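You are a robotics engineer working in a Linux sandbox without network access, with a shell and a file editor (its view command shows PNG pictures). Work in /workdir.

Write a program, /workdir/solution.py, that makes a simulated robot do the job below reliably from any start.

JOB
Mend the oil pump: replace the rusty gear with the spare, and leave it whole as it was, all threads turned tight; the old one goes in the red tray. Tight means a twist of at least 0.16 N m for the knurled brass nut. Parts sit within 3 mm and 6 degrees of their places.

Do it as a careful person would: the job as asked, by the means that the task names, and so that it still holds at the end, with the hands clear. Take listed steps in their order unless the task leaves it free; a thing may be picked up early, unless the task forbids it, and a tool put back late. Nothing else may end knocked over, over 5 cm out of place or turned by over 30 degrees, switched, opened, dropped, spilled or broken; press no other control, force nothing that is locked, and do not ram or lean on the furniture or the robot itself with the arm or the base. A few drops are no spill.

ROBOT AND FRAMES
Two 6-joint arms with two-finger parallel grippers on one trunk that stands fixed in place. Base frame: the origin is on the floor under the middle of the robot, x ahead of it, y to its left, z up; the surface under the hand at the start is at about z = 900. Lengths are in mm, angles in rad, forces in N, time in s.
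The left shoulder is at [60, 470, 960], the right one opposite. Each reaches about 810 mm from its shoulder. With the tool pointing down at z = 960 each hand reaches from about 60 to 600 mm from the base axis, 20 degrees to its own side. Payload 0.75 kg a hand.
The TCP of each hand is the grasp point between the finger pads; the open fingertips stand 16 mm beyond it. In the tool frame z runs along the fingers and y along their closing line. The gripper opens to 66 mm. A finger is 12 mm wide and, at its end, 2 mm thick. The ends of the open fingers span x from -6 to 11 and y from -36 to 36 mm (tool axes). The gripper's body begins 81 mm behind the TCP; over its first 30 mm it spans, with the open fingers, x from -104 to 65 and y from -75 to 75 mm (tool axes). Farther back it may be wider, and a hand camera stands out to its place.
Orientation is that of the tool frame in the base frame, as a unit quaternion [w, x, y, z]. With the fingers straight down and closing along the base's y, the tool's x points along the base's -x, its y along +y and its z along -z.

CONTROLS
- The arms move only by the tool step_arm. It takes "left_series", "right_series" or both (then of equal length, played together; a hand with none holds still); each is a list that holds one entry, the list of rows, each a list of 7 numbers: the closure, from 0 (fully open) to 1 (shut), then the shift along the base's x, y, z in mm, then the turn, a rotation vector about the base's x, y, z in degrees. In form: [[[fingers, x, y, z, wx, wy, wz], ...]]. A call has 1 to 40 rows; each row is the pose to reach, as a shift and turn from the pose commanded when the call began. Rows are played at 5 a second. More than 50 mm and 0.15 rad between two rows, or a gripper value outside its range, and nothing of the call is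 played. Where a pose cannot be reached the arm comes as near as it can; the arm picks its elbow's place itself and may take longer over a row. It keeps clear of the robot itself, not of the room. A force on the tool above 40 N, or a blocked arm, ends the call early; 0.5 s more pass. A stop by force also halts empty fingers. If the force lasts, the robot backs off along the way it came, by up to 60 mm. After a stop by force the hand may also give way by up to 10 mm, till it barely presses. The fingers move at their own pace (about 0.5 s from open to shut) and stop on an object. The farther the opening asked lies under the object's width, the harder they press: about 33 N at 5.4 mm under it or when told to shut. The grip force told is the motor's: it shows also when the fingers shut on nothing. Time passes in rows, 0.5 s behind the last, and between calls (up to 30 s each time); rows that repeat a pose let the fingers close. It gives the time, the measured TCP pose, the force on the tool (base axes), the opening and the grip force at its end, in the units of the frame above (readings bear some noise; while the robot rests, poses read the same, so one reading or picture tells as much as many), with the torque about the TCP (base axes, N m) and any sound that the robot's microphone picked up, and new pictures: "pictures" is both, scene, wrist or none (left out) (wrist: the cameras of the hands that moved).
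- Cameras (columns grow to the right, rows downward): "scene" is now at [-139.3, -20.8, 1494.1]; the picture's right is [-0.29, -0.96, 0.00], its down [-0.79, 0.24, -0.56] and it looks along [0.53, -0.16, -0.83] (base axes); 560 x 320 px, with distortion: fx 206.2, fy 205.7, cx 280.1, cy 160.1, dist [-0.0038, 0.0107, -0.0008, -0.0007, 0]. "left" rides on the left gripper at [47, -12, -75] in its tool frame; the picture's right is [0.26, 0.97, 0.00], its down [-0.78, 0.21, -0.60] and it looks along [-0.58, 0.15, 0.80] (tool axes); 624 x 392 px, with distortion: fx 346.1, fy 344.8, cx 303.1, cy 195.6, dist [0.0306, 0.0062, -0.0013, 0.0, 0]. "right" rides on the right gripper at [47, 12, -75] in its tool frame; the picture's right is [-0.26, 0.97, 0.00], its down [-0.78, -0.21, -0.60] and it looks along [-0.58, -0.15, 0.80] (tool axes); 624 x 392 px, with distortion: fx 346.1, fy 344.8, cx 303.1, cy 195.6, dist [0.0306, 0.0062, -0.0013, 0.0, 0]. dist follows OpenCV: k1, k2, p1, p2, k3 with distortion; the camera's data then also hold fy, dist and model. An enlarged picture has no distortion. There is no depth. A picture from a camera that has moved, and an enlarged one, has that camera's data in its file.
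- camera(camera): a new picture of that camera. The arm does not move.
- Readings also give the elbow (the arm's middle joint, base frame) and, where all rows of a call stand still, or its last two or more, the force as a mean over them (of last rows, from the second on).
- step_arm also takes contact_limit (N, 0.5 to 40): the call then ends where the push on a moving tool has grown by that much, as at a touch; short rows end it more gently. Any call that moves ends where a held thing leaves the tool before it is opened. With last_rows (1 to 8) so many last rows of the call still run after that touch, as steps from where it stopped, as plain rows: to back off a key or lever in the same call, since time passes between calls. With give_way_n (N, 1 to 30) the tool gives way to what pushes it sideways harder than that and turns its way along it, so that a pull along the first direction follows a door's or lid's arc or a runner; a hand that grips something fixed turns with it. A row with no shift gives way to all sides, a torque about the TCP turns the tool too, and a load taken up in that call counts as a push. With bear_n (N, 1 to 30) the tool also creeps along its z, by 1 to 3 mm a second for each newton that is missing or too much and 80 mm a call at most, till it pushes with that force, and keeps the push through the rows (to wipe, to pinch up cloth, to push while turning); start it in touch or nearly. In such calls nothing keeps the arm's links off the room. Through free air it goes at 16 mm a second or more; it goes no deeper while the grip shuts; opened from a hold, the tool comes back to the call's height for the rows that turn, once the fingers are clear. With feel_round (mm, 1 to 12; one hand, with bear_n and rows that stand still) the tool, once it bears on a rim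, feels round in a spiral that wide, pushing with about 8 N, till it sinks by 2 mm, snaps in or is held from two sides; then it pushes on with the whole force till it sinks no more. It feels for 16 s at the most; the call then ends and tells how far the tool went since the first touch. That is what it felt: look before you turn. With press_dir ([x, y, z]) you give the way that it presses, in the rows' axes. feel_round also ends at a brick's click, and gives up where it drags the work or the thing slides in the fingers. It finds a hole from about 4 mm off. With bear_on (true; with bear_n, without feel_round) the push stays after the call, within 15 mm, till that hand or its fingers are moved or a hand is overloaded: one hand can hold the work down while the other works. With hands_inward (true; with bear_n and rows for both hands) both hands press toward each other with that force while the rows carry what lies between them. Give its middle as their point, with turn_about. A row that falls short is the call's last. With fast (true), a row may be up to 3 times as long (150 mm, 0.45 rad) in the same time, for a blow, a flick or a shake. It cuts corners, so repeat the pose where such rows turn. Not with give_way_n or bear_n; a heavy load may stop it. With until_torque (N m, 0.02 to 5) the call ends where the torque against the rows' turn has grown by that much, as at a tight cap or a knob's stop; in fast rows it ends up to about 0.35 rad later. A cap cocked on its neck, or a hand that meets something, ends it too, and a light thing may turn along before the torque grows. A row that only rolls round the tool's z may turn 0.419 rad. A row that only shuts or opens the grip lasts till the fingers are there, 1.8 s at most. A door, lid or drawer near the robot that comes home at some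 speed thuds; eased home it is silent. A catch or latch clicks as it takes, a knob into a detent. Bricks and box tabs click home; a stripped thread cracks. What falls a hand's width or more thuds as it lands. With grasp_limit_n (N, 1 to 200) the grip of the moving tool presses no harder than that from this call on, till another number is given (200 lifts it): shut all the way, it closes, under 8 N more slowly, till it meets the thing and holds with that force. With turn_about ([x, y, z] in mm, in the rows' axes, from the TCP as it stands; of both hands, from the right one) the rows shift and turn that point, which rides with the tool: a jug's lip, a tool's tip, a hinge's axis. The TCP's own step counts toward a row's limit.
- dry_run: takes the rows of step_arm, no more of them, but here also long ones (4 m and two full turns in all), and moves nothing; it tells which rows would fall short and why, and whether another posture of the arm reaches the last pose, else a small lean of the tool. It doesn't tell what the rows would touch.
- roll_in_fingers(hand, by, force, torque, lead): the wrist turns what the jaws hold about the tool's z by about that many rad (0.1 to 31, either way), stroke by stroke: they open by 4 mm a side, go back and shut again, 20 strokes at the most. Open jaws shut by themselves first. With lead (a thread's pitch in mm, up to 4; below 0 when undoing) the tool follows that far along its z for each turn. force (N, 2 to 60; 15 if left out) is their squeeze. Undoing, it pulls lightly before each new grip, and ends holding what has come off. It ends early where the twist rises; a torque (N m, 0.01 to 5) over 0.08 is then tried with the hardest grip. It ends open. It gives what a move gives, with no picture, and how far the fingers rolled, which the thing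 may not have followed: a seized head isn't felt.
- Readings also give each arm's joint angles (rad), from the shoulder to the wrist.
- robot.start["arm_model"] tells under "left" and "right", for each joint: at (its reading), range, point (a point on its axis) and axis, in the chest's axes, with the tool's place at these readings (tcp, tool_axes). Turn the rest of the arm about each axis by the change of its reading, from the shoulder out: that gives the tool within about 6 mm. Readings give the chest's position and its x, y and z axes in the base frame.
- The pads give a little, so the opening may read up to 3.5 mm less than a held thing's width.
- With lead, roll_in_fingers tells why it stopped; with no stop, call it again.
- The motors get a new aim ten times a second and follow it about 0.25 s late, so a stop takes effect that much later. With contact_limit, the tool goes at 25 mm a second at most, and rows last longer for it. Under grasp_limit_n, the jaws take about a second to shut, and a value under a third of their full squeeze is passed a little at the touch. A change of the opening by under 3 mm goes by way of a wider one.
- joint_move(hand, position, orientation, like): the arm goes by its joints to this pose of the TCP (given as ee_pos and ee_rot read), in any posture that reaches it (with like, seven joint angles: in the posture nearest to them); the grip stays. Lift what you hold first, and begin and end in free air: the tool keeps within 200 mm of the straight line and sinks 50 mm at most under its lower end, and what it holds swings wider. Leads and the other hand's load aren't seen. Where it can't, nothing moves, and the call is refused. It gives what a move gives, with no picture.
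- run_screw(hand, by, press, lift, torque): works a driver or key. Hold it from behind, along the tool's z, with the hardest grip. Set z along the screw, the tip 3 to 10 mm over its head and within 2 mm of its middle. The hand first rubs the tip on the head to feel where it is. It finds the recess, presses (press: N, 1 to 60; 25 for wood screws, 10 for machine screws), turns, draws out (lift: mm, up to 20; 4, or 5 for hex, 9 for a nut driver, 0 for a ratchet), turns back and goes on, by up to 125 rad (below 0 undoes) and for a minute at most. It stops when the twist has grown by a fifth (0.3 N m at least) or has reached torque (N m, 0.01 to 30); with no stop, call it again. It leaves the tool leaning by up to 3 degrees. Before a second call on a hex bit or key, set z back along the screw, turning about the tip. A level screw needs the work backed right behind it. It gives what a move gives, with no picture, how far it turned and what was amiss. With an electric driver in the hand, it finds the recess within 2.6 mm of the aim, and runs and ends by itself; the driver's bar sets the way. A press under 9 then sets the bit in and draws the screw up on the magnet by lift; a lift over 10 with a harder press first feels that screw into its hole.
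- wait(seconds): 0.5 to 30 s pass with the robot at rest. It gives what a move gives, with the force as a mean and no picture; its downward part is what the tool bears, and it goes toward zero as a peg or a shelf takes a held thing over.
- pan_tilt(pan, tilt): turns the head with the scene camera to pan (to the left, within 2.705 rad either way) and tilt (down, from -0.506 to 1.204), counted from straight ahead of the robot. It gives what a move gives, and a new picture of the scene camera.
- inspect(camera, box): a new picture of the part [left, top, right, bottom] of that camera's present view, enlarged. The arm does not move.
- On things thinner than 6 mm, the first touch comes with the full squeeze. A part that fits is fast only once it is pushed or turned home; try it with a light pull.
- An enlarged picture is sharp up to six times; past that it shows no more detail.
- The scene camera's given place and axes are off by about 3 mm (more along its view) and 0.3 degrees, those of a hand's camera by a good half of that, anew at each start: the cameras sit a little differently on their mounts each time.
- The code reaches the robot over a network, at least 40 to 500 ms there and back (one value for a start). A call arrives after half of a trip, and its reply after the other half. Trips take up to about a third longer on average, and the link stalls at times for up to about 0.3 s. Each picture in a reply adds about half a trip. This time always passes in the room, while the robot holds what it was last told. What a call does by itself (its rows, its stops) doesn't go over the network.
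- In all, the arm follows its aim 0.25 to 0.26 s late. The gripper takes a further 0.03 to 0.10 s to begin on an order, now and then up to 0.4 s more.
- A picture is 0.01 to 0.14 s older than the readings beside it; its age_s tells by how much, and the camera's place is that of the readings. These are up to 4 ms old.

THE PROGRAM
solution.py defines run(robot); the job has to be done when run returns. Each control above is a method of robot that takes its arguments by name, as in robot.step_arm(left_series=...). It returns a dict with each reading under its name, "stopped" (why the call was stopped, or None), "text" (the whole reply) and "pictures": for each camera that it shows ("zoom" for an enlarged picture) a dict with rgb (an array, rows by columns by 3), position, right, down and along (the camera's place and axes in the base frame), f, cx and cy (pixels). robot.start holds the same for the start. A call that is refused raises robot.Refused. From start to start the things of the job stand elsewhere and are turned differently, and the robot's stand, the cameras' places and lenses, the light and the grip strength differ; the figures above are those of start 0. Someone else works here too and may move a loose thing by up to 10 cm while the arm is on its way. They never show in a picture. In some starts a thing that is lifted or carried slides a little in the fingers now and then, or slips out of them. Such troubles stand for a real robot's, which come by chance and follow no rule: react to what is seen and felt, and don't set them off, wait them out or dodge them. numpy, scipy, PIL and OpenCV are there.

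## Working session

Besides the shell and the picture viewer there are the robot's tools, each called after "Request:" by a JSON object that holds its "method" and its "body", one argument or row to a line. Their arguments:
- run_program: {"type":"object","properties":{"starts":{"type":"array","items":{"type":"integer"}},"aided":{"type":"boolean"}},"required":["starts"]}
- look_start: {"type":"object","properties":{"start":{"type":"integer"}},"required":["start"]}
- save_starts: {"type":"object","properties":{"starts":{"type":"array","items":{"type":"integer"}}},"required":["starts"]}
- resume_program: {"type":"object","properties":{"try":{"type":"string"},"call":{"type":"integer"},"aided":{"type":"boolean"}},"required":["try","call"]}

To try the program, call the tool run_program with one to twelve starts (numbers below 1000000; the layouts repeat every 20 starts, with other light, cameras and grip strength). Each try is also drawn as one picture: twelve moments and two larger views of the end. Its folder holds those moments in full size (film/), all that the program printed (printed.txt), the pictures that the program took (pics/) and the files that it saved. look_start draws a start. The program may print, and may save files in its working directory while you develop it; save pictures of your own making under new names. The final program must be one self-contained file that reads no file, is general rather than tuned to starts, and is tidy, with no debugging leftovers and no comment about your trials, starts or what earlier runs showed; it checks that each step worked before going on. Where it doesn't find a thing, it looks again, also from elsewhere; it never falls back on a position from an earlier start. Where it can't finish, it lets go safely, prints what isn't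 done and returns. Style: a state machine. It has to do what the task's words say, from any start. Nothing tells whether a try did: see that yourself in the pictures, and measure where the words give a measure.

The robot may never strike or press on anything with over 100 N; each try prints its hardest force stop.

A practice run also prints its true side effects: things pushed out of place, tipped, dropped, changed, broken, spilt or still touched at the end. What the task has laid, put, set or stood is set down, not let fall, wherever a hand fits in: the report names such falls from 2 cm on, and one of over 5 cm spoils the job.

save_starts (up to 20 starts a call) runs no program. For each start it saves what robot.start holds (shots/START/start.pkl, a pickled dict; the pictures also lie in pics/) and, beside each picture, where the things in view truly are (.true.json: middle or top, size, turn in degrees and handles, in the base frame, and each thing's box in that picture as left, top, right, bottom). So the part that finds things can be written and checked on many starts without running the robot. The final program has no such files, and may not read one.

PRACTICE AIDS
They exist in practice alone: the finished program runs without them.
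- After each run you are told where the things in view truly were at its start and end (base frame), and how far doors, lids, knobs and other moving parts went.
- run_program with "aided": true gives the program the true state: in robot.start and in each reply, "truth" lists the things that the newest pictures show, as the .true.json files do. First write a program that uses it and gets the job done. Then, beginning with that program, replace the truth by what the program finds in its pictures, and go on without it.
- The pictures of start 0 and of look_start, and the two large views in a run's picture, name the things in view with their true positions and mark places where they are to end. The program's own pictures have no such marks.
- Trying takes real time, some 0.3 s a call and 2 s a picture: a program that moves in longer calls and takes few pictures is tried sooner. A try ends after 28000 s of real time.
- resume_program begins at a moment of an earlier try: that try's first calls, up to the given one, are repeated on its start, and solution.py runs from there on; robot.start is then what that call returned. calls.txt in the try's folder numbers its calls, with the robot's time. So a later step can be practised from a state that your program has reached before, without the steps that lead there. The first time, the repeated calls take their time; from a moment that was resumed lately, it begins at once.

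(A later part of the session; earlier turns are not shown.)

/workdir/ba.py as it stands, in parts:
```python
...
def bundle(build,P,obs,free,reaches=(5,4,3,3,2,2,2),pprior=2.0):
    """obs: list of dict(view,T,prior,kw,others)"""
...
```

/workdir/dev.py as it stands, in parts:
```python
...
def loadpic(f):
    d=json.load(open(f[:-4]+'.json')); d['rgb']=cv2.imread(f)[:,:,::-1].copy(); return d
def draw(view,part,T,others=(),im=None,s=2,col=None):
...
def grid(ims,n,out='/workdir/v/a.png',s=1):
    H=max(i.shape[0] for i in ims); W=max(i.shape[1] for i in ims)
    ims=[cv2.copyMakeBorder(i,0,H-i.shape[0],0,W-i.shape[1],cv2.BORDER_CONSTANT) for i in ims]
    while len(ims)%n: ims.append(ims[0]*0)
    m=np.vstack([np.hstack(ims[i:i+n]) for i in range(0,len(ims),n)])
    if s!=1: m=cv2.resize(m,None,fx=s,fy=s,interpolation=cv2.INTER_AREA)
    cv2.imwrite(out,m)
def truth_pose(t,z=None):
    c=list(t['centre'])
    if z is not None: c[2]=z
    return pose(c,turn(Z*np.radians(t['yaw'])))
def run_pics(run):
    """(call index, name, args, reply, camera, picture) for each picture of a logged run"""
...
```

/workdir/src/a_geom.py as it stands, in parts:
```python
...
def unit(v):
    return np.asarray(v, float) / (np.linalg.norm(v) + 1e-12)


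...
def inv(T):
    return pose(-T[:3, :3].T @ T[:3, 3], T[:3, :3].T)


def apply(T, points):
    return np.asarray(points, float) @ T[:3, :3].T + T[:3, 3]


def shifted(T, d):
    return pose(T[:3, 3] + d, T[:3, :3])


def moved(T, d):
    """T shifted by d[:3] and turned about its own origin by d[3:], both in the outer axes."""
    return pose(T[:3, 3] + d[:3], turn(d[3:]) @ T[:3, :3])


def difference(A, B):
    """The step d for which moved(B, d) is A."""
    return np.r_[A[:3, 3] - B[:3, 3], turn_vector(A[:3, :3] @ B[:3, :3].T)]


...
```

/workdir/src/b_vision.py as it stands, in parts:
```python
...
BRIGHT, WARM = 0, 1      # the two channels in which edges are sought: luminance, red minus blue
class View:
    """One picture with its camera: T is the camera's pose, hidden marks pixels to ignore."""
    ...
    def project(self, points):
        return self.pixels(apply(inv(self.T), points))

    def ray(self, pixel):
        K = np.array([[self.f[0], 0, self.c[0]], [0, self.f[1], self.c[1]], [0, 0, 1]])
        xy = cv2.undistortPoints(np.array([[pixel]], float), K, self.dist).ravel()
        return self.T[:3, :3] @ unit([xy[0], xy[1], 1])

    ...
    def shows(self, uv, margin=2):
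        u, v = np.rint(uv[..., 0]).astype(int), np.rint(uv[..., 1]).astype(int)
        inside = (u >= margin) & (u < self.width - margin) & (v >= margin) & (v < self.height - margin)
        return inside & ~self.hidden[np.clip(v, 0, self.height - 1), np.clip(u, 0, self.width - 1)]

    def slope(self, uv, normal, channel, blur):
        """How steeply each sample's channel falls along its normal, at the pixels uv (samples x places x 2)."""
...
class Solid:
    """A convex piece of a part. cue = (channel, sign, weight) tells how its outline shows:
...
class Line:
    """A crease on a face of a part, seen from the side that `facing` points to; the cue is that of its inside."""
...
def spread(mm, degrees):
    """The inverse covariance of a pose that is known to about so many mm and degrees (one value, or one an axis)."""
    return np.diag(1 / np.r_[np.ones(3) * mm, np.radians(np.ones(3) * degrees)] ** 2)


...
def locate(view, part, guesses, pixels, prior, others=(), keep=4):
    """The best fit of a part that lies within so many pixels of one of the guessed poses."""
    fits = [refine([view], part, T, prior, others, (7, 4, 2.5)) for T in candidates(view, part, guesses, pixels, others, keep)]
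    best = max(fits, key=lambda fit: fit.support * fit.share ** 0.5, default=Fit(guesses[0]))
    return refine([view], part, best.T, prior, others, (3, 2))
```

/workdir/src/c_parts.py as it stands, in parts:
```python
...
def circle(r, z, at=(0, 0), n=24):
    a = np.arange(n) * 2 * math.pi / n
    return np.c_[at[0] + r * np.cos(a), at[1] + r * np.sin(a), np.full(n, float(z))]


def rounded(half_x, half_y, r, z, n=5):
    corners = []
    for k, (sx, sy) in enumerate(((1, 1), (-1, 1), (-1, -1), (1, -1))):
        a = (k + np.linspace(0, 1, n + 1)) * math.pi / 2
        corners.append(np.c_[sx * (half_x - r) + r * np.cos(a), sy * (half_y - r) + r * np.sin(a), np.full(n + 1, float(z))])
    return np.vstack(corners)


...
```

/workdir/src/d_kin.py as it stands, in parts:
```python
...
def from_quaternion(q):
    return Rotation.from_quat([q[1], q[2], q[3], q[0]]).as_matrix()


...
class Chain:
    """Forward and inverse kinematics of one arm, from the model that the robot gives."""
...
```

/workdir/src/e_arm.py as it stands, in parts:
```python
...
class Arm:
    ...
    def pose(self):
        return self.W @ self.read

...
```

View /workdir/v/a.png

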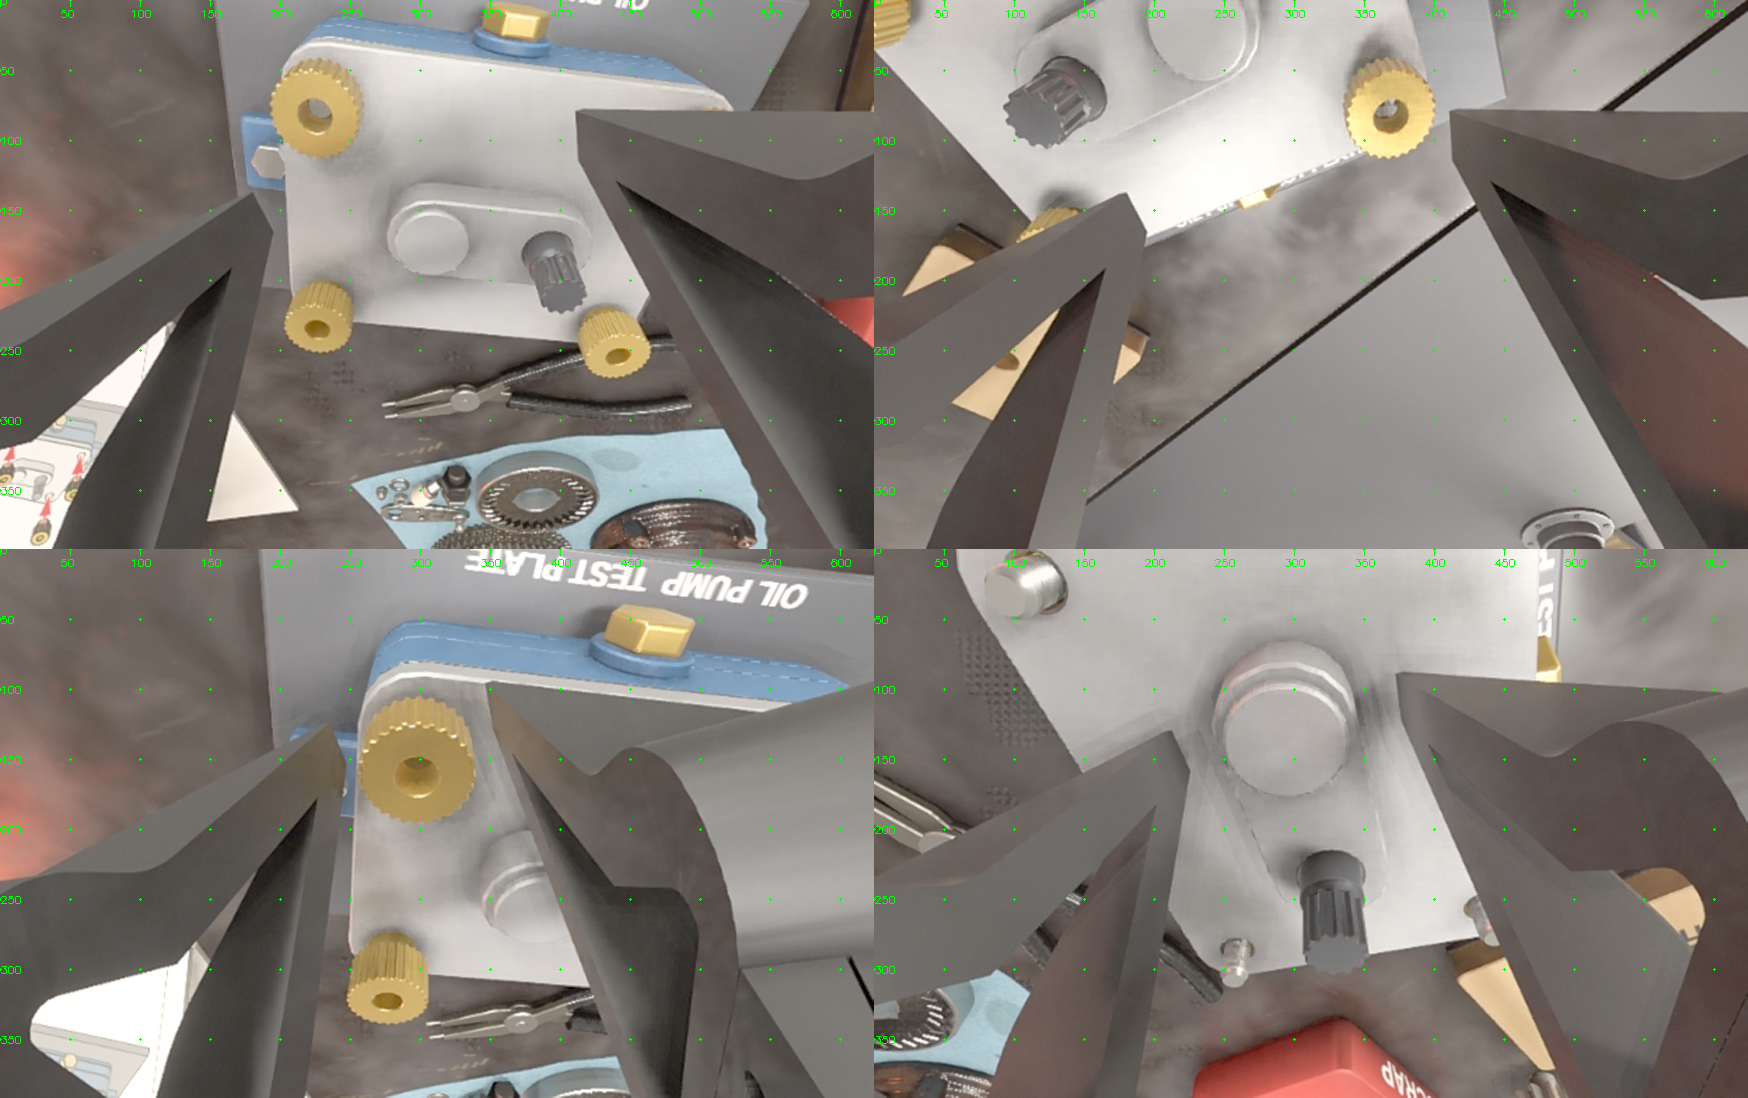

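```bash
cd /workdir && cat > f1.py <<'E'
from ba import *
L,P=run_pics('runs/010_start3')
st=L[0][2]; full=pickle.load(open('shots/3/start.pkl','rb'))
mount=inv(pose(st['right_ee_pos'],from_quaternion(st['right_ee_rot'])))@View(full['pictures']['right']).T
print(mount[:3,3]); mount=shifted(mount,[-3.05,1.18,0])
W={f.split('/')[-1][:3]:(last['right_gripper_width'],f) for i,n,k,last,cam,f in P if cam=='right'}
pts={'004':([(180,138),(195,166),(0,247),(140,392)],[(412,78),(413,115),(624,78),(594,392)]),
'018':([(236,125),(246,153),(22,232),(210,392)],[(350,95),(352,127),(570,114),(472,392)]),
'259':([(213,130),(226,159),(0,243),(178,392)],[(374,88),(377,123),(612,102),(527,392)])}
for k,(a,b) in pts.items():
    w,f=W[k]; v=View(loadpic(f)); v.T=mount; print(k,w)
    for s,pp in ((-1,a),(1,b)):
        o=[]
        for p in pp:
            d=v.ray(p); o.append(mount[:3,3]+d*(s*w/2-mount[1,3])/d[1])
        print(np.array(o)[:,[0,2]].ravel())
E
python3 f1.py
```

```text
[ 47.73  12.73 -76.05]
004 65.8
[  8.41  15.14  -1.48  15.12  22.79 -42.97 -13.62 -45.66]
[ 10.04  11.89  -1.09  13.93  31.22 -51.72   0.2  -58.74]
018 32.0
[  7.72  16.24  -0.96  14.77  30.28 -52.64  -9.03 -49.69]
[ 22.05 -19.02   2.2    8.95  42.69 -72.89  32.5  -71.04]
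259 45.8
[  8.06  15.9   -1.78  15.56  27.75 -49.73 -10.57 -48.2 ]
[ 11.75   7.44  -0.04  12.25  37.41 -64.35  13.92 -63.73]
```

```bash
cd /workdir && grep "mount" runs/*/printed.txt | cut -c1-75; cat > f2.py <<'E'
from ba import *
from scipy.optimize import least_squares
def fingers(P,w):
    out=[]
    for s in (-1,1):
        pts=np.array([[P['xn'],P['yn'],-35],[P['x1'],P['y1'],P['z1']],[P['x2'],P['y2'],P['z2']],[P['xf'],P['yf'],-35]])
        pts=(pts+[0,w/2,0])*[1,s,1]
        out.append(Line(pts,(BRIGHT,-1,1),facing=-Z,closed=False,inside=(3,s*(w/2+6),-20)))
    return out
F=dict(xn=20.8,yn=0,x1=8.3,y1=0,z1=15.5,x2=-1.4,y2=0,z2=15.3,xf=-10,yf=0)
def observations(run,hand,n=14):
    L,P=run_pics('runs/'+run); st=L[0][2]; pic=dict(st['pictures'][hand]); pic['rgb']=np.zeros((392,624,3),np.uint8)
    mount=inv(pose(st[hand+'_ee_pos'],from_quaternion(st[hand+'_ee_rot'])))@View(pic).T
    o=[(last[hand+'_gripper_width'],f) for i,nm,k,last,cam,f in P if cam==hand]
    o=o[:5]+o[5::max(1,len(o)//n)]
    out=[]
    for w,f in o:
        v=View(loadpic(f)); v.T=mount; out.append((w,f,v))
    return mount,out
if __name__=='__main__':
  for run,hand in (('010_start3','right'),('010_start7','right'),('008_start1','right'),('008_start18','right'),('007_start12','right'),('011_start4','left'),('011_start5','left')):
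    try: mount,O=observations(run,hand,5)
    except Exception as e: print(run,e); continue
    print(run,mount[:3,3])
    for w,f,v in O[:8]:
        fit=locate(v,fingers(F,w),[np.eye(4)],16,spread(3,.1))
        print('  ',f[-13:],w,round(fit.support),round(fit.share,2),-fit.T[:3,3],np.sqrt(np.diag(np.linalg.inv(fit.information+spread(3,.1))))[:3])
E
python3 f2.py
```

```text
runs/007_start12/printed.txt:mount [ 0.63 -0.34  0.05  0.78  0.67  0.  ] re
runs/007_start3/printed.txt:mount [-2.92 -1.32  0.05 -3.33  1.05 -0.  ] res
runs/008_start1/printed.txt:mount [-4.32 -0.49 -0.15 -4.34  0.43  0.  ] res
runs/008_start18/printed.txt:mount [-1.53 -2.07 -0.66 -1.03  1.09 -0.  ] re
runs/008_start3/printed.txt:mount [-2.61 -1.62  0.08 -3.03  1.09 -0.  ] res
runs/009_start3/printed.txt:mount [-2.49 -1.43  0.04 -3.12  1.05 -0.  ] res
runs/009_start7/printed.txt:mount [-0.29  1.33  0.06  0.21 -1.46  0.  ] res
runs/010_start3/printed.txt:mount [-2.62 -1.75 -0.01 -3.05  1.18 -0.  ] res
runs/010_start7/printed.txt:mount [-0.38  1.17  0.1   0.03 -1.36  0.  ] res
010_start3 [ 47.73  12.73 -76.05]
   000_right.png 65.8 76 0.47 [-3.07  0.54 -1.11] [0.09 0.07 0.32]
   002_right.png 65.8 75 0.46 [-3.    0.46 -1.39] [0.09 0.07 0.33]
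   004_right.png 65.8 75 0.46 [-2.99  0.45 -1.35] [0.09 0.07 0.33]
   007_right.png 65.8 53 0.34 [-3.68  0.36 -2.93] [0.1  0.07 0.32]
   009_right.png 65.8 53 0.33 [-2.96  0.46 -1.62] [0.11 0.07 0.39]
   010_right.png 65.8 52 0.32 [-2.96  0.48 -1.64] [0.11 0.07 0.39]
   048_right.png 19.7 52 0.38 [-3.1   1.63  0.15] [0.3  0.14 0.91]
   115_right.png 39.9 74 0.5 [-3.88  0.43  2.17] [0.15 0.11 0.44]
010_start7 [ 47.37  13.02 -75.85]
   000_right.png 66.2 74 0.45 [ 0.19 -1.95 -1.18] [0.08 0.08 0.32]
   004_right.png 66.2 88 0.55 [ 0.43 -1.8  -2.32] [0.08 0.07 0.31]
   006_right.png 66.2 86 0.54 [ 0.51 -1.85 -2.77] [0.08 0.07 0.32]
   009_right.png 66.2 53 0.34 [-0.03 -1.84 -4.67] [0.11 0.07 0.4 ]
   011_right.png 66.2 50 0.33 [-0.2  -1.79 -5.24] [0.11 0.08 0.43]
   012_right.png 66.2 50 0.33 [-0.22 -1.8  -5.28] [0.11 0.08 0.43]
   164_right.png 20.1 25 0.18 [ 0.87  0.34 -0.69] [0.38 0.14 1.12]
   181_right.png 20.1 43 0.3 [-0.63 -0.73  1.57] [0.28 0.1  0.88]
008_start1 [ 47.57  12.17 -75.88]
   000_right.png 66.2 80 0.47 [-4.19  0.29  0.81] [0.08 0.07 0.3 ]
   003_right.png 66.2 80 0.48 [-3.8   0.13 -0.83] [0.08 0.07 0.31]
   006_right.png 66.2 80 0.48 [-3.79  0.11 -0.82] [0.08 0.07 0.28]
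   008_right.png 66.2 57 0.34 [-4.26  0.36  0.42] [0.09 0.07 0.31]
   011_right.png 66.2 64 0.37 [-4.43  0.5   0.78] [0.09 0.07 0.28]
   012_right.png 66.2 64 0.37 [-4.43  0.5   0.8 ] [0.09 0.07 0.28]
   027_right.png 45.6 34 0.24 [-3.96 -0.06 -2.44] [0.21 0.08 0.4 ]
   031_right.png 31.5 60 0.41 [-4.64  0.49  2.61] [0.15 0.09 0.48]
008_start18 [ 47.58  12.03 -75.95]
   000_right.png 66.1 71 0.42 [-0.62  0.58  0.44] [0.09 0.08 0.35]
   002_right.png 66.1 71 0.42 [-0.64  0.56  0.37] [0.09 0.07 0.35]
   004_right.png 66.1 62 0.37 [-0.72  0.39  0.95] [0.09 0.08 0.38]
   007_right.png 66.1 48 0.3 [-1.62  0.6  -1.18] [0.11 0.07 0.4 ]
   009_right.png 66.1 44 0.27 [-0.79  0.6  -1.04] [0.11 0.07 0.4 ]
   010_right.png 66.1 47 0.28 [-1.13  0.77 -0.26] [0.11 0.07 0.37]
   025_right.png 46.3 40 0.28 [-1.12  0.99 -2.16] [0.18 0.07 0.4 ]
   030_right.png 32.2 60 0.42 [-0.57  1.46  1.18] [0.17 0.08 0.54]
007_start12 [ 47.48  12.34 -75.55]
   000_right.png 66.1 91 0.54 [ 1.01  0.24 -0.51] [0.08 0.07 0.28]
   002_right.png 66.1 95 0.58 [ 1.01  0.21 -0.64] [0.08 0.06 0.26]
   005_right.png 66.1 72 0.44 [ 1.23  0.33 -0.92] [0.1  0.07 0.3 ]
   007_right.png 66.1 100 0.6 [ 1.02  0.18 -0.71] [0.08 0.06 0.25]
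   010_right.png 66.1 48 0.3 [ 0.71 -0.   -2.28] [0.11 0.07 0.4 ]
   012_right.png 66.1 39 0.23 [-0.08 -0.06  1.31] [0.13 0.09 0.33]
   026_right.png 43.2 61 0.41 [ 0.2   0.43 -0.87] [0.17 0.08 0.56]
   041_right.png 42.8 58 0.4 [-0.11  0.36 -1.01] [0.16 0.08 0.56]
011_start4 [ 46.73 -12.42 -76.5 ]
   /000_left.png 66.1 81 0.48 [0.75 2.76 1.26] [0.08 0.07 0.32]
   /011_left.png 66.1 53 0.32 [ 1.03  2.67 -0.46] [0.13 0.09 0.44]
   /013_left.png 66.1 49 0.3 [ 0.83  2.56 -0.11] [0.15 0.09 0.46]
   /017_left.png 66.1 48 0.29 [0.58 2.36 0.42] [0.22 0.13 0.59]
011_start5 [ 47.66 -12.77 -76.78]
   /000_left.png 66.2 84 0.51 [ 0.54  1.51 -0.35] [0.09 0.07 0.32]
   /010_left.png 66.2 51 0.3 [-0.7   1.07  1.07] [0.11 0.08 0.27]
   /012_left.png 66.2 56 0.34 [0.1  1.55 0.32] [0.1  0.08 0.41]
   /016_left.png 66.2 62 0.38 [ 0.46  1.58 -0.66] [0.1  0.07 0.38]
```

```bash
cd /workdir && cat > f3.py <<'E'
from f2 import *
runs=[('010_start3','right',(-3.05,1.12)),('010_start7','right',(.12,-1.4)),('008_start1','right',(-4.34,.43)),('008_start18','right',(-1.03,1.09)),('007_start12','right',(.78,.67)),('011_start4','left',None),('011_start5','left',None),('012_start1','left',None),('012_start19','left',None)]
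D=[]
for run,hand,c in runs:
    m,O=observations(run,hand,10); D.append((O,c,np.r_[-np.array(c),0,0,0,0] if c else np.r_[-locate(O[0][2],fingers(F,O[0][0]),[np.eye(4)],16,spread(3,.1)).T[:3,3]*-1,0,0,0]))
names=['xn','yn','x1','y1','x2','y2','z2','xf','yf','dz','dy']
def model(p,w):
    P=dict(F); P.update(zip(names,p)); P['z1']=16
    out=[]
    for s in (-1,1):
        pts=np.array([[P['xn'],P['yn'],-35],[P['x1'],P['y1'],P['z1']],[P['x2'],P['y2'],P['z2']],[P['xf'],P['yf'],-35]])
        out.append((pts+[0,w/2+P['dy']*(66-w)/46,P['dz']*(66-w)/46])*[1,s,1])
    return out
p=np.array([20.8,0,8.3,0,-1.4,0,16,-10,0,0,0.]); x=np.r_[p,np.concatenate([d[2] for d in D])]; n=len(p); x0=x.copy()
ts=[np.linspace(.02,.97,40),np.linspace(.15,.85,6),np.linspace(.03,.98,40)]
def samples(x,i,w,v):
    T=moved(np.eye(4),x[n+6*i:n+6*i+6]*[1,1,1,.001,.001,.001]); out=[];dirs=[]
    for pts in model(x[:n],w):
        for k in range(3):
            q=pts[k]+(pts[k+1]-pts[k])*ts[k][:,None]; out.append(q); dirs.append(np.tile(unit(pts[k+1]-pts[k]),(len(q),1)))
    q=np.vstack(out); return v.project(apply(T,q)),v.project(apply(T,q+.3*np.vstack(dirs)))
for reach in (6,5,4,3,2,2,2):
    obs=[]
    for i,(O,c,_) in enumerate(D):
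        for w,f,v in O:
            if w<25: continue
            uv,ah=samples(x,i,w,v); nn=(ah-uv)[:,::-1]*[1,-1]; nn/=np.linalg.norm(nn,axis=1,keepdims=True)
            off=np.arange(-reach,reach+.1,.25); s=np.abs(v.slope(uv[:,None]+nn[:,None]*off[:,None],nn,np.zeros(len(uv)),.8)); k=s.argmax(1); b=s.max(1)
            wt=b*b/(b*b+400)*v.shows(uv)*(k>0)*(k<len(off)-1); obs.append((i,w,v,nn,uv+nn*off[k][:,None],np.sqrt(wt)))
    def res(x):
        r=[((samples(x,i,w,v)[0]-t)*nn).sum(1)*wt for i,w,v,nn,t,wt in obs]
        return np.concatenate(r)
    def pri(x):
        r=[(x[:n]-x0[:n])/1]
        for i,(O,c,d) in enumerate(D):
            y=x[n+6*i:n+6*i+6]; r.append((y[:2]-d[:2])*(30 if c else .5)); r.append(y[2:3]*1); r.append(y[3:]*2)
        return np.concatenate(r)
    for it in range(2):
        r=res(x); wv=1/np.sqrt(1+(r/(reach/4))**2); f=lambda x:np.r_[res(x)*wv,pri(x)]; f0=f(x); J=np.array([(f(x+1e-3*e)-f0)/1e-3 for e in np.eye(len(x))]).T; x=x-np.linalg.lstsq(J,f0,rcond=None)[0]
    print(reach,np.median(np.abs(r[r!=0])).round(2),dict(zip(names,x[:n].round(2).tolist())))
print(x[n:].reshape(-1,6))
ims=[]
for i,w,v,nn,t,wt in [obs[k] for k in (2,9,12,len(obs)-3)]:
    im=(255*(v.rgb[:,:,::-1]/255.)**.6).astype(np.uint8); im=cv2.resize(im,None,fx=1.3,fy=1.3)
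    for u in samples(x,i,w,v)[0]: cv2.circle(im,tuple(((u+.5)*1.3*16-8).astype(int)),14,(0,255,0),-1,cv2.LINE_AA,4)
    ims.append(im)
grid(ims,2)
E
time python3 f3.py
```

```text
6 0.78 {'xn': 20.01, 'yn': 2.12, 'x1': 9.08, 'y1': -0.37, 'x2': -1.53, 'y2': 0.04, 'z2': 17.03, 'xf': -14.85, 'yf': 2.31, 'dz': -0.98, 'dy': -0.07}
5 0.45 {'xn': 19.02, 'yn': 3.99, 'x1': 8.92, 'y1': -0.28, 'x2': -1.4, 'y2': -0.11, 'z2': 16.39, 'xf': -17.93, 'yf': 4.0, 'dz': -1.03, 'dy': 0.01}
4 0.25 {'xn': 18.19, 'yn': 5.5, 'x1': 8.66, 'y1': -0.16, 'x2': -1.31, 'y2': -0.2, 'z2': 15.83, 'xf': -19.02, 'yf': 4.6, 'dz': -0.74, 'dy': 0.11}
3 0.22 {'xn': 18.05, 'yn': 5.65, 'x1': 8.48, 'y1': -0.07, 'x2': -1.26, 'y2': -0.24, 'z2': 15.36, 'xf': -18.99, 'yf': 4.61, 'dz': -0.67, 'dy': 0.16}
2 0.22 {'xn': 18.03, 'yn': 5.62, 'x1': 8.4, 'y1': -0.02, 'x2': -1.25, 'y2': -0.25, 'z2': 15.17, 'xf': -18.89, 'yf': 4.58, 'dz': -0.62, 'dy': 0.17}
2 0.23 {'xn': 18.01, 'yn': 5.64, 'x1': 8.39, 'y1': -0.02, 'x2': -1.26, 'y2': -0.25, 'z2': 15.15, 'xf': -18.88, 'yf': 4.58, 'dz': -0.65, 'dy': 0.17}
2 0.23 {'xn': 18.01, 'yn': 5.66, 'x1': 8.39, 'y1': -0.02, 'x2': -1.26, 'y2': -0.25, 'z2': 15.15, 'xf': -18.87, 'yf': 4.58, 'dz': -0.65, 'dy': 0.17}
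[[ 3.33 -0.99 -0.48  0.22 -1.35  0.37]
 [-0.27  1.35  1.45  0.04  0.46 -0.3 ]
 [ 4.29 -0.51 -1.3   0.33  0.71  1.37]
 [ 0.95 -1.1  -2.27  1.59  0.24 -1.69]
 [-0.8  -0.6  -0.5  -0.74 -0.53 -0.11]
 [-0.69 -2.21 -2.03 -0.18  0.48  0.39]
 [-0.24 -1.18 -1.11 -0.19 -0.01  0.29]
 [-0.47  0.31  1.79  0.22  0.05  0.04]
 [-0.13 -0.85 -0.41  0.58  0.09 -0.27]]
real	0m25.926s
user	0m26.362s
sys	0m0.958s
```

View /workdir/v/a.png

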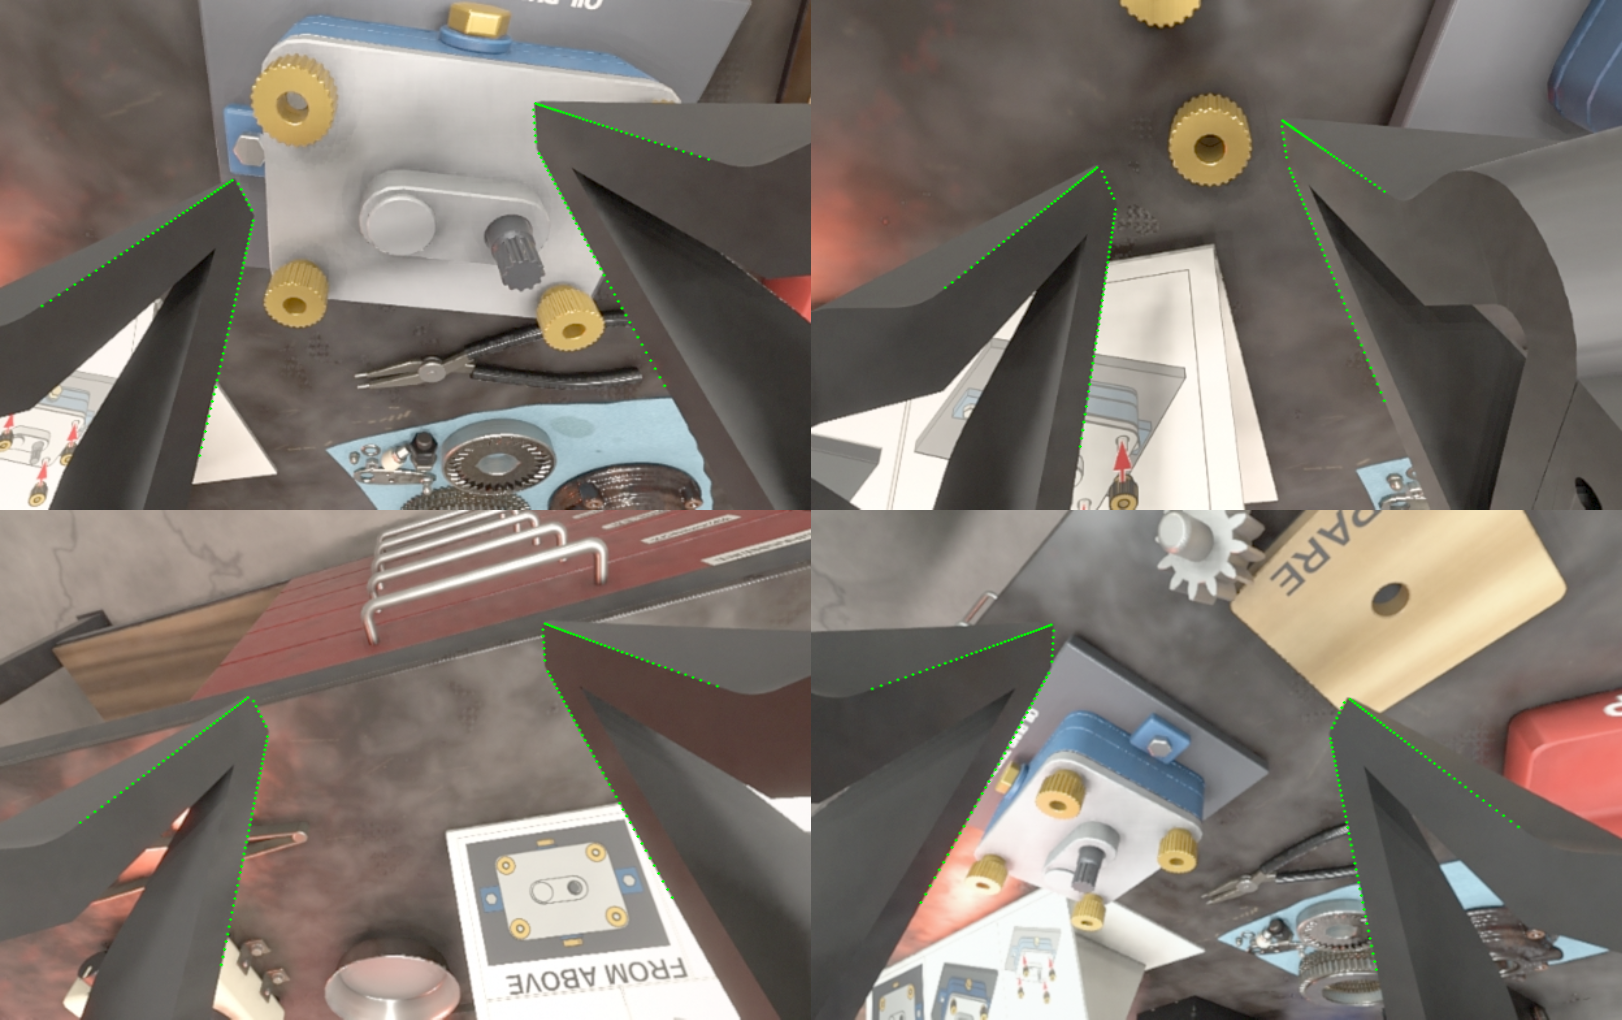

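```bash
cd /workdir && python3 - <<'E'
s=open('f3.py').read()
s=s.replace("'dz','dy']","'dz','dy','xo','yo','x3','y3']")
s=s.replace("[P['xf'],P['yf'],-35]])\n        out.append((pts","[P['xf'],P['yf'],-35],[P['x3'],P['y3'],16],[P['xo'],P['yo'],-35]])\n        out.append((pts")
s=s.replace("p=np.array([20.8,0,8.3,0,-1.4,0,16,-10,0,0,0.])","p=np.array([18,5.6,8.4,0,-1.3,-.2,15.2,-18.9,4.6,0,0.,*ridge,8.4,.7])")
s=s.replace("ts=[np.linspace(.02,.97,40),np.linspace(.15,.85,6),np.linspace(.03,.98,40)]","ts=[np.linspace(.02,.97,40),np.linspace(.15,.85,6),np.linspace(.03,.98,40),None,np.linspace(.05,.9,40)]")
s=s.replace("for k in range(3):","for k in (0,1,2,4):")
s=s.replace("names=[","""v=D[0][0][2][2]; m=shifted(v.T,[-3.3,1,.5]); 
def back(v,m,p,z):
    d=v.ray(p); return m[:3,3]+d*(z-m[2,3])/d[2]
r=back(v,m,(620,78),-25); ridge=(np.array([8.4,.7])+(r[:2]-[8.4,33.6])*51/41); print(ridge)
names=[""")
s=s.replace("(6,5,4,3,2,2,2)","(4,3,3,2,2,2)")
open('f4.py','w').write(s)
E
python3 f4.py
```

```text
[18.61 24.41]
4 0.29 {'xn': 17.93, 'yn': 5.76, 'x1': 8.47, 'y1': -0.01, 'x2': -1.32, 'y2': -0.19, 'z2': 15.42, 'xf': -19.26, 'yf': 4.75, 'dz': -0.22, 'dy': 0.09, 'xo': 18.66, 'yo': 24.03, 'x3': 8.29, 'y3': 1.88}
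3 0.22 {'xn': 17.95, 'yn': 5.79, 'x1': 8.42, 'y1': -0.0, 'x2': -1.32, 'y2': -0.19, 'z2': 15.46, 'xf': -19.27, 'yf': 4.75, 'dz': -0.28, 'dy': 0.09, 'xo': 18.61, 'yo': 24.11, 'x3': 8.32, 'y3': 1.9}
3 0.23 {'xn': 17.95, 'yn': 5.78, 'x1': 8.4, 'y1': 0.0, 'x2': -1.32, 'y2': -0.2, 'z2': 15.39, 'xf': -19.25, 'yf': 4.75, 'dz': -0.29, 'dy': 0.09, 'xo': 18.59, 'yo': 24.13, 'x3': 8.3, 'y3': 1.93}
2 0.22 {'xn': 17.94, 'yn': 5.76, 'x1': 8.34, 'y1': 0.04, 'x2': -1.31, 'y2': -0.2, 'z2': 15.26, 'xf': -19.17, 'yf': 4.73, 'dz': -0.28, 'dy': 0.09, 'xo': 18.57, 'yo': 24.06, 'x3': 8.3, 'y3': 1.82}
2 0.23 {'xn': 17.93, 'yn': 5.77, 'x1': 8.35, 'y1': 0.03, 'x2': -1.31, 'y2': -0.2, 'z2': 15.27, 'xf': -19.17, 'yf': 4.73, 'dz': -0.27, 'dy': 0.09, 'xo': 18.56, 'yo': 24.09, 'x3': 8.3, 'y3': 1.81}
2 0.23 {'xn': 17.93, 'yn': 5.77, 'x1': 8.35, 'y1': 0.03, 'x2': -1.31, 'y2': -0.2, 'z2': 15.26, 'xf': -19.17, 'yf': 4.72, 'dz': -0.28, 'dy': 0.1, 'xo': 18.56, 'yo': 24.1, 'x3': 8.3, 'y3': 1.81}
[[ 3.33 -0.98 -0.52 -0.28 -1.33  2.27]
 [-0.28  1.33  1.48 -0.05  0.62 -0.24]
 [ 4.29 -0.51 -1.29  0.02  0.87  2.57]
 [ 0.96 -1.13 -2.25  1.63  0.41 -2.04]
 [-0.8  -0.62 -0.52 -0.9  -1.16  0.18]
 [-0.69 -2.16 -2.02 -0.47  0.65  1.24]
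 [-0.24 -1.14 -1.04 -0.18 -0.02  0.55]
 [-0.47  0.35  1.85  0.22 -0.01  0.25]
 [-0.14 -0.83 -0.36  0.82 -0.02 -0.72]]
```

View /workdir/v/a.png

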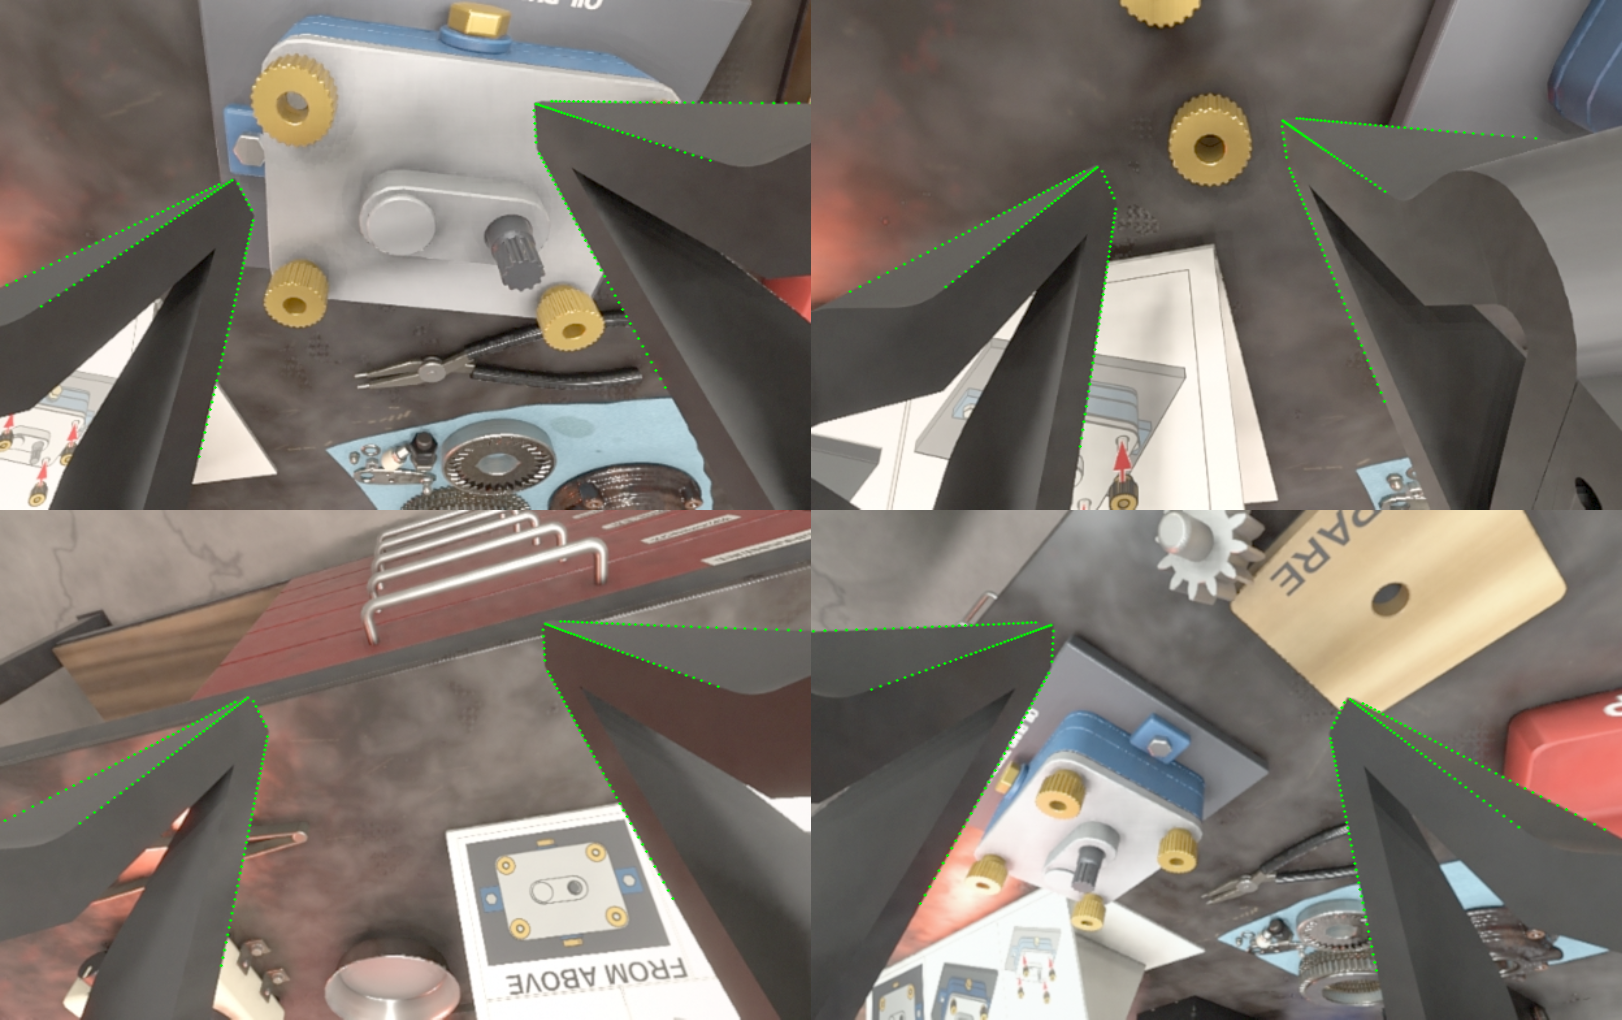

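```bash
cd /workdir && cat > f5.py <<'E'
from f2 import *
def finger_edges(width):
    shape=[]
    for side in (1,-1):
        near,tip,heel,far,back,ridge=(np.array([[17.9,5.8,-35],[8.35,0,16],[-1.3,-.2,15.3],[-19.2,4.7,-35],[8.3,1.8,16],[18.6,24.1,-35]])+[0,width/2,0])*[1,side,1]
        inside=(far+ridge)/2
        shape+=[Line([tip,heel,far],(BRIGHT,0,1),-Z,False,inside),Line([back,ridge],(BRIGHT,0,1),-Z,False,inside),Line([tip,near],(BRIGHT,0,.5),-Z,False,inside)]
    return shape
import time
for s in range(20):
    st=pickle.load(open(f'shots/{s}/start.pkl','rb')); o=[]
    for h in ('right','left'):
        v=View(st['pictures'][h]); v.T=inv(pose(st[h+'_ee_pos'],from_quaternion(st[h+'_ee_rot'])))@v.T
        t=time.time(); fit=locate(v,finger_edges(st[h+'_gripper_width']),[pose(Z*z) for z in (-4,-2,0,2,4)],22,spread(3,.1),keep=5)
        o.append(f"{fit.support:4.0f} {fit.share:.2f} {fit.T[:3,3]} {np.sqrt(np.diag(np.linalg.inv(fit.information+spread(3,.1))))[:3]}")
    print(s,*o,round(time.time()-t,2))
E
python3 f5.py
```

```text
0  223 0.79 [ 0.44 -0.34 -0.72] [0.05 0.04 0.15]  213 0.74 [ 0.67  0.03 -2.64] [0.05 0.04 0.15] 0.35
1  209 0.72 [ 4.25 -0.55 -1.16] [0.05 0.04 0.15]  199 0.73 [-0.45  0.39  1.75] [0.05 0.04 0.16] 0.34
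2  190 0.69 [-0.73 -0.02  1.34] [0.05 0.04 0.16]  206 0.72 [ 1.33  0.62 -1.2 ] [0.05 0.04 0.16] 0.27
3  231 0.81 [ 3.48 -0.93 -0.96] [0.05 0.04 0.15]  228 0.77 [ 3.32  1.04 -3.86] [0.05 0.04 0.14] 0.3
4  218 0.77 [-0.69  0.69 -1.29] [0.05 0.05 0.15]  236 0.82 [-0.57 -2.06 -2.38] [0.05 0.04 0.14] 0.32
5  207 0.75 [-1.21  1.6   1.83] [0.05 0.05 0.16]  223 0.79 [-0.19 -1.09 -1.26] [0.05 0.04 0.15] 0.29
6  229 0.82 [-0.49  1.86  0.23] [0.05 0.04 0.15]  205 0.73 [ 0.74 -2.6   0.13] [0.05 0.04 0.16] 0.31
7  222 0.81 [-0.34  1.34  1.65] [0.05 0.04 0.16]  225 0.79 [ 1.25 -0.08 -2.05] [0.05 0.04 0.14] 0.31
8  215 0.75 [ 0.95  1.09 -0.72] [0.05 0.05 0.15]  218 0.78 [-0.54 -0.81 -0.4 ] [0.05 0.04 0.16] 0.21
9  199 0.74 [-1.02  0.66  3.04] [0.05 0.05 0.17]  223 0.77 [ 1.56 -1.22 -1.81] [0.05 0.04 0.15] 0.32
10  222 0.79 [ 0.33 -0.34 -0.13] [0.05 0.05 0.15]  182 0.65 [-0.2   0.07 -0.49] [0.06 0.05 0.17] 0.25
11  190 0.69 [-2.03  0.34  1.74] [0.06 0.05 0.16]  217 0.75 [ 3.17  0.26 -1.81] [0.05 0.04 0.14] 0.29
12  215 0.76 [-0.75 -0.6  -0.74] [0.05 0.05 0.15]  197 0.70 [ 0.09  0.73 -1.01] [0.05 0.04 0.15] 0.14
13  220 0.76 [ 2.98 -0.63 -1.49] [0.05 0.04 0.15]  219 0.79 [-0.81 -3.05  0.51] [0.05 0.04 0.15] 0.14
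14  229 0.80 [ 1.45  1.34 -0.63] [0.05 0.04 0.14]  187 0.62 [ 2.19  0.82 -4.6 ] [0.05 0.05 0.16] 0.15
15  236 0.83 [ 0.77 -2.65 -1.89] [0.05 0.04 0.14]  224 0.77 [ 0.22  0.7  -2.89] [0.05 0.04 0.14] 0.21
16  212 0.71 [ 2.3   2.12 -3.3 ] [0.05 0.04 0.14]  195 0.71 [ 0.27  0.31 -0.06] [0.05 0.05 0.17] 0.16
17  237 0.81 [ 1.3   0.37 -2.97] [0.05 0.04 0.15]  199 0.75 [-3.16  0.26  2.91] [0.06 0.04 0.16] 0.15
18  234 0.81 [ 1.02 -1.15 -2.37] [0.05 0.04 0.14]  207 0.74 [-0.95 -0.7  -0.84] [0.05 0.04 0.15] 0.18
19  241 0.83 [ 1.46  0.67 -1.63] [0.05 0.04 0.14]  214 0.76 [-0.14 -0.86 -0.4 ] [0.05 0.04 0.15] 0.17
```

```bash
cd /workdir && cat > t1.py <<'E'
from ba import *
TR=pickle.load(open('truth.pkl','rb'))
def tray(P):
    return [Solid(np.r_[rounded(P['bx'],P['by'],P['br'],0),rounded(P['x'],P['y'],P['r'],P['h'])],(WARM,1,1)),Line(rounded(P['x']-P['t'],P['y']-P['t'],P['r']-P['t'],P['h']),(BRIGHT,0,.3))]
def block(P):
    return [Solid(np.r_[rounded(50,50,P['r'],0),rounded(50,50,P['r'],18)],(WARM,1,1)),Line(circle(P['hole'],18),(BRIGHT,-1,1))]
def leaf(P):
    return [Line([[-P['w'],-P['d'],0],[P['w'],-P['d'],0],[P['w'],0,P['h']],[-P['w'],0,P['h']]],(BRIGHT,1,1),facing=[0,-1,.36])]
ims=[]
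for name,build,P0 in (('red tray',tray,dict(bx=66,by=51,br=10,x=70,y=55,r=12,h=30,t=3)),('spare part block',block,dict(r=4,hole=7.5)),('leaflet',leaf,dict(w=210,d=96,h=265))):
    obs=[]
    for run in ('011_start4','011_start5','012_start1','012_start12','012_start19'):
        s=int(run.split('start')[1])
        if name not in TR[s]: continue
        T=truth_pose(TR[s][name],900)
        fs=sorted(glob.glob(f'runs/{run}/pics/*.png'))
        for f in ([fs[3],fs[6]] if name=='leaflet' else [fs[5],fs[-1]]):
            v=View(loadpic(f)); fit=locate(v,build(P0),[T],30,spread([8,8,2],[2,2,3]) if 'left' in f else spread([6,6,1],[.3,.3,3])); print(name,f,round(fit.support),round(fit.share,2),difference(fit.T,T)[:3])
            if fit.support>30: obs.append(dict(view=v,T=fit.T,centre=T,prior=spread(10,3) if 'left' in f else spread([6,6,2],[.3,.3,3])))
    P=bundle(build,P0,obs,list(P0),reaches=(4,3,2,2,2))
    ims+=[draw(o['view'],build(P),o['T'],s=1) for o in obs[:2]]
grid(ims,3)
st=pickle.load(open('shots/3/start.pkl','rb')); K=Chain(st,'right'); print(K.range,K.points, np.linalg.norm(K.points[2]-K.points[1])+np.linalg.norm(K.points[4]-K.points[2]))
E
python3 t1.py
```

```text
red tray runs/011_start4/pics/005_zoom.png 105 0.82 [-2.42 -6.19  1.57]
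red tray runs/011_start4/pics/017_left.png 155 0.88 [-0.41  2.22  1.16]
red tray runs/011_start5/pics/005_zoom.png 98 0.83 [-0.09 -0.29  1.51]
red tray runs/011_start5/pics/016_left.png 174 0.78 [-3.96 -5.28  2.83]
red tray runs/012_start1/pics/005_zoom.png 84 0.76 [-6.11 -2.21 -3.91]
red tray runs/012_start1/pics/016_left.png 136 0.91 [-1.09  1.84 -2.65]
red tray runs/012_start12/pics/005_zoom.png 99 0.82 [-3.39 -2.26 -1.12]
red tray runs/012_start12/pics/017_left.png 151 0.88 [-1.19 -6.26  3.98]
red tray runs/012_start19/pics/005_zoom.png 65 0.71 [1.05 0.02 3.93]
red tray runs/012_start19/pics/017_left.png 159 0.88 [ 2.53 -6.41  3.69]
4 share 0.797 step 2.38
3 share 0.861 step 0.67
2 share 0.883 step 0.17
2 share 0.887 step 0.08
2 share 0.887 step 0.08
bx=69.29(0.27) by=53.42(0.78) br=10.99(1.03) x=70.68(0.14) y=55.78(0.14) r=10.85(0.26) h=28.53(0.64) t=3.18(0.06)
spare part block runs/011_start4/pics/005_zoom.png 76 0.71 [ 2.84 -3.29  0.38]
spare part block runs/011_start4/pics/017_left.png 0 0.0 [0. 0. 0.]
spare part block runs/011_start5/pics/005_zoom.png 73 0.74 [2.68 0.75 1.38]
spare part block runs/011_start5/pics/016_left.png 0 0.0 [0. 0. 0.]
spare part block runs/012_start1/pics/005_zoom.png 55 0.56 [-2.34 -3.24 -4.41]
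spare part block runs/012_start1/pics/016_left.png 0 0.0 [0. 0. 0.]
spare part block runs/012_start12/pics/005_zoom.png 64 0.64 [-2.11 -1.76  0.47]
spare part block runs/012_start12/pics/017_left.png 0 0.0 [0. 0. 0.]
spare part block runs/012_start19/pics/005_zoom.png 46 0.61 [3.52 2.93 2.55]
spare part block runs/012_start19/pics/017_left.png 0 0.0 [0. 0. 0.]
4 share 0.628 step 0.49
3 share 0.638 step 0.22
2 share 0.658 step 0.11
2 share 0.667 step 0.12
2 share 0.655 step 0.17
r=4.66(0.71) hole=7.21(0.28)
leaflet runs/011_start4/pics/003_scene.png 60 0.49 [ 0.47 -0.17 -0.2 ]
leaflet runs/011_start4/pics/006_zoom.png 115 0.72 [-0.42 -5.5  -0.03]
leaflet runs/012_start1/pics/003_scene.png 55 0.47 [-6.24 11.17 -0.45]
leaflet runs/012_start1/pics/006_zoom.png 99 0.75 [-4.34 -0.33 -2.35]
leaflet runs/012_start19/pics/003_scene.png 50 0.53 [ 6.6  10.85  0.18]
leaflet runs/012_start19/pics/006_zoom.png 97 0.73 [3.4  1.99 3.16]
4 share 0.603 step 3.08
3 share 0.619 step 1.12
2 share 0.629 step 0.29
2 share 0.627 step 0.1
2 share 0.628 step 0.14
w=210.70(0.31) d=99.76(0.97) h=262.25(0.86)
[[-3.05  3.05]
 [-1.82  1.22]
 [ 0.03  3.11]
 [-3.05  3.05]
 [-1.83  2.2 ]
 [-3.05  3.05]] [[  59.9 -469.9  912.2]
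 [  59.9 -469.9  960.2]
 [ 103.9 -418.6 1258.5]
 [ 229.3 -272.3 1312.3]
 [ 291.9 -199.2 1339.2]
 [ 291.2 -200.4 1234.5]] 605.8484760866502
```

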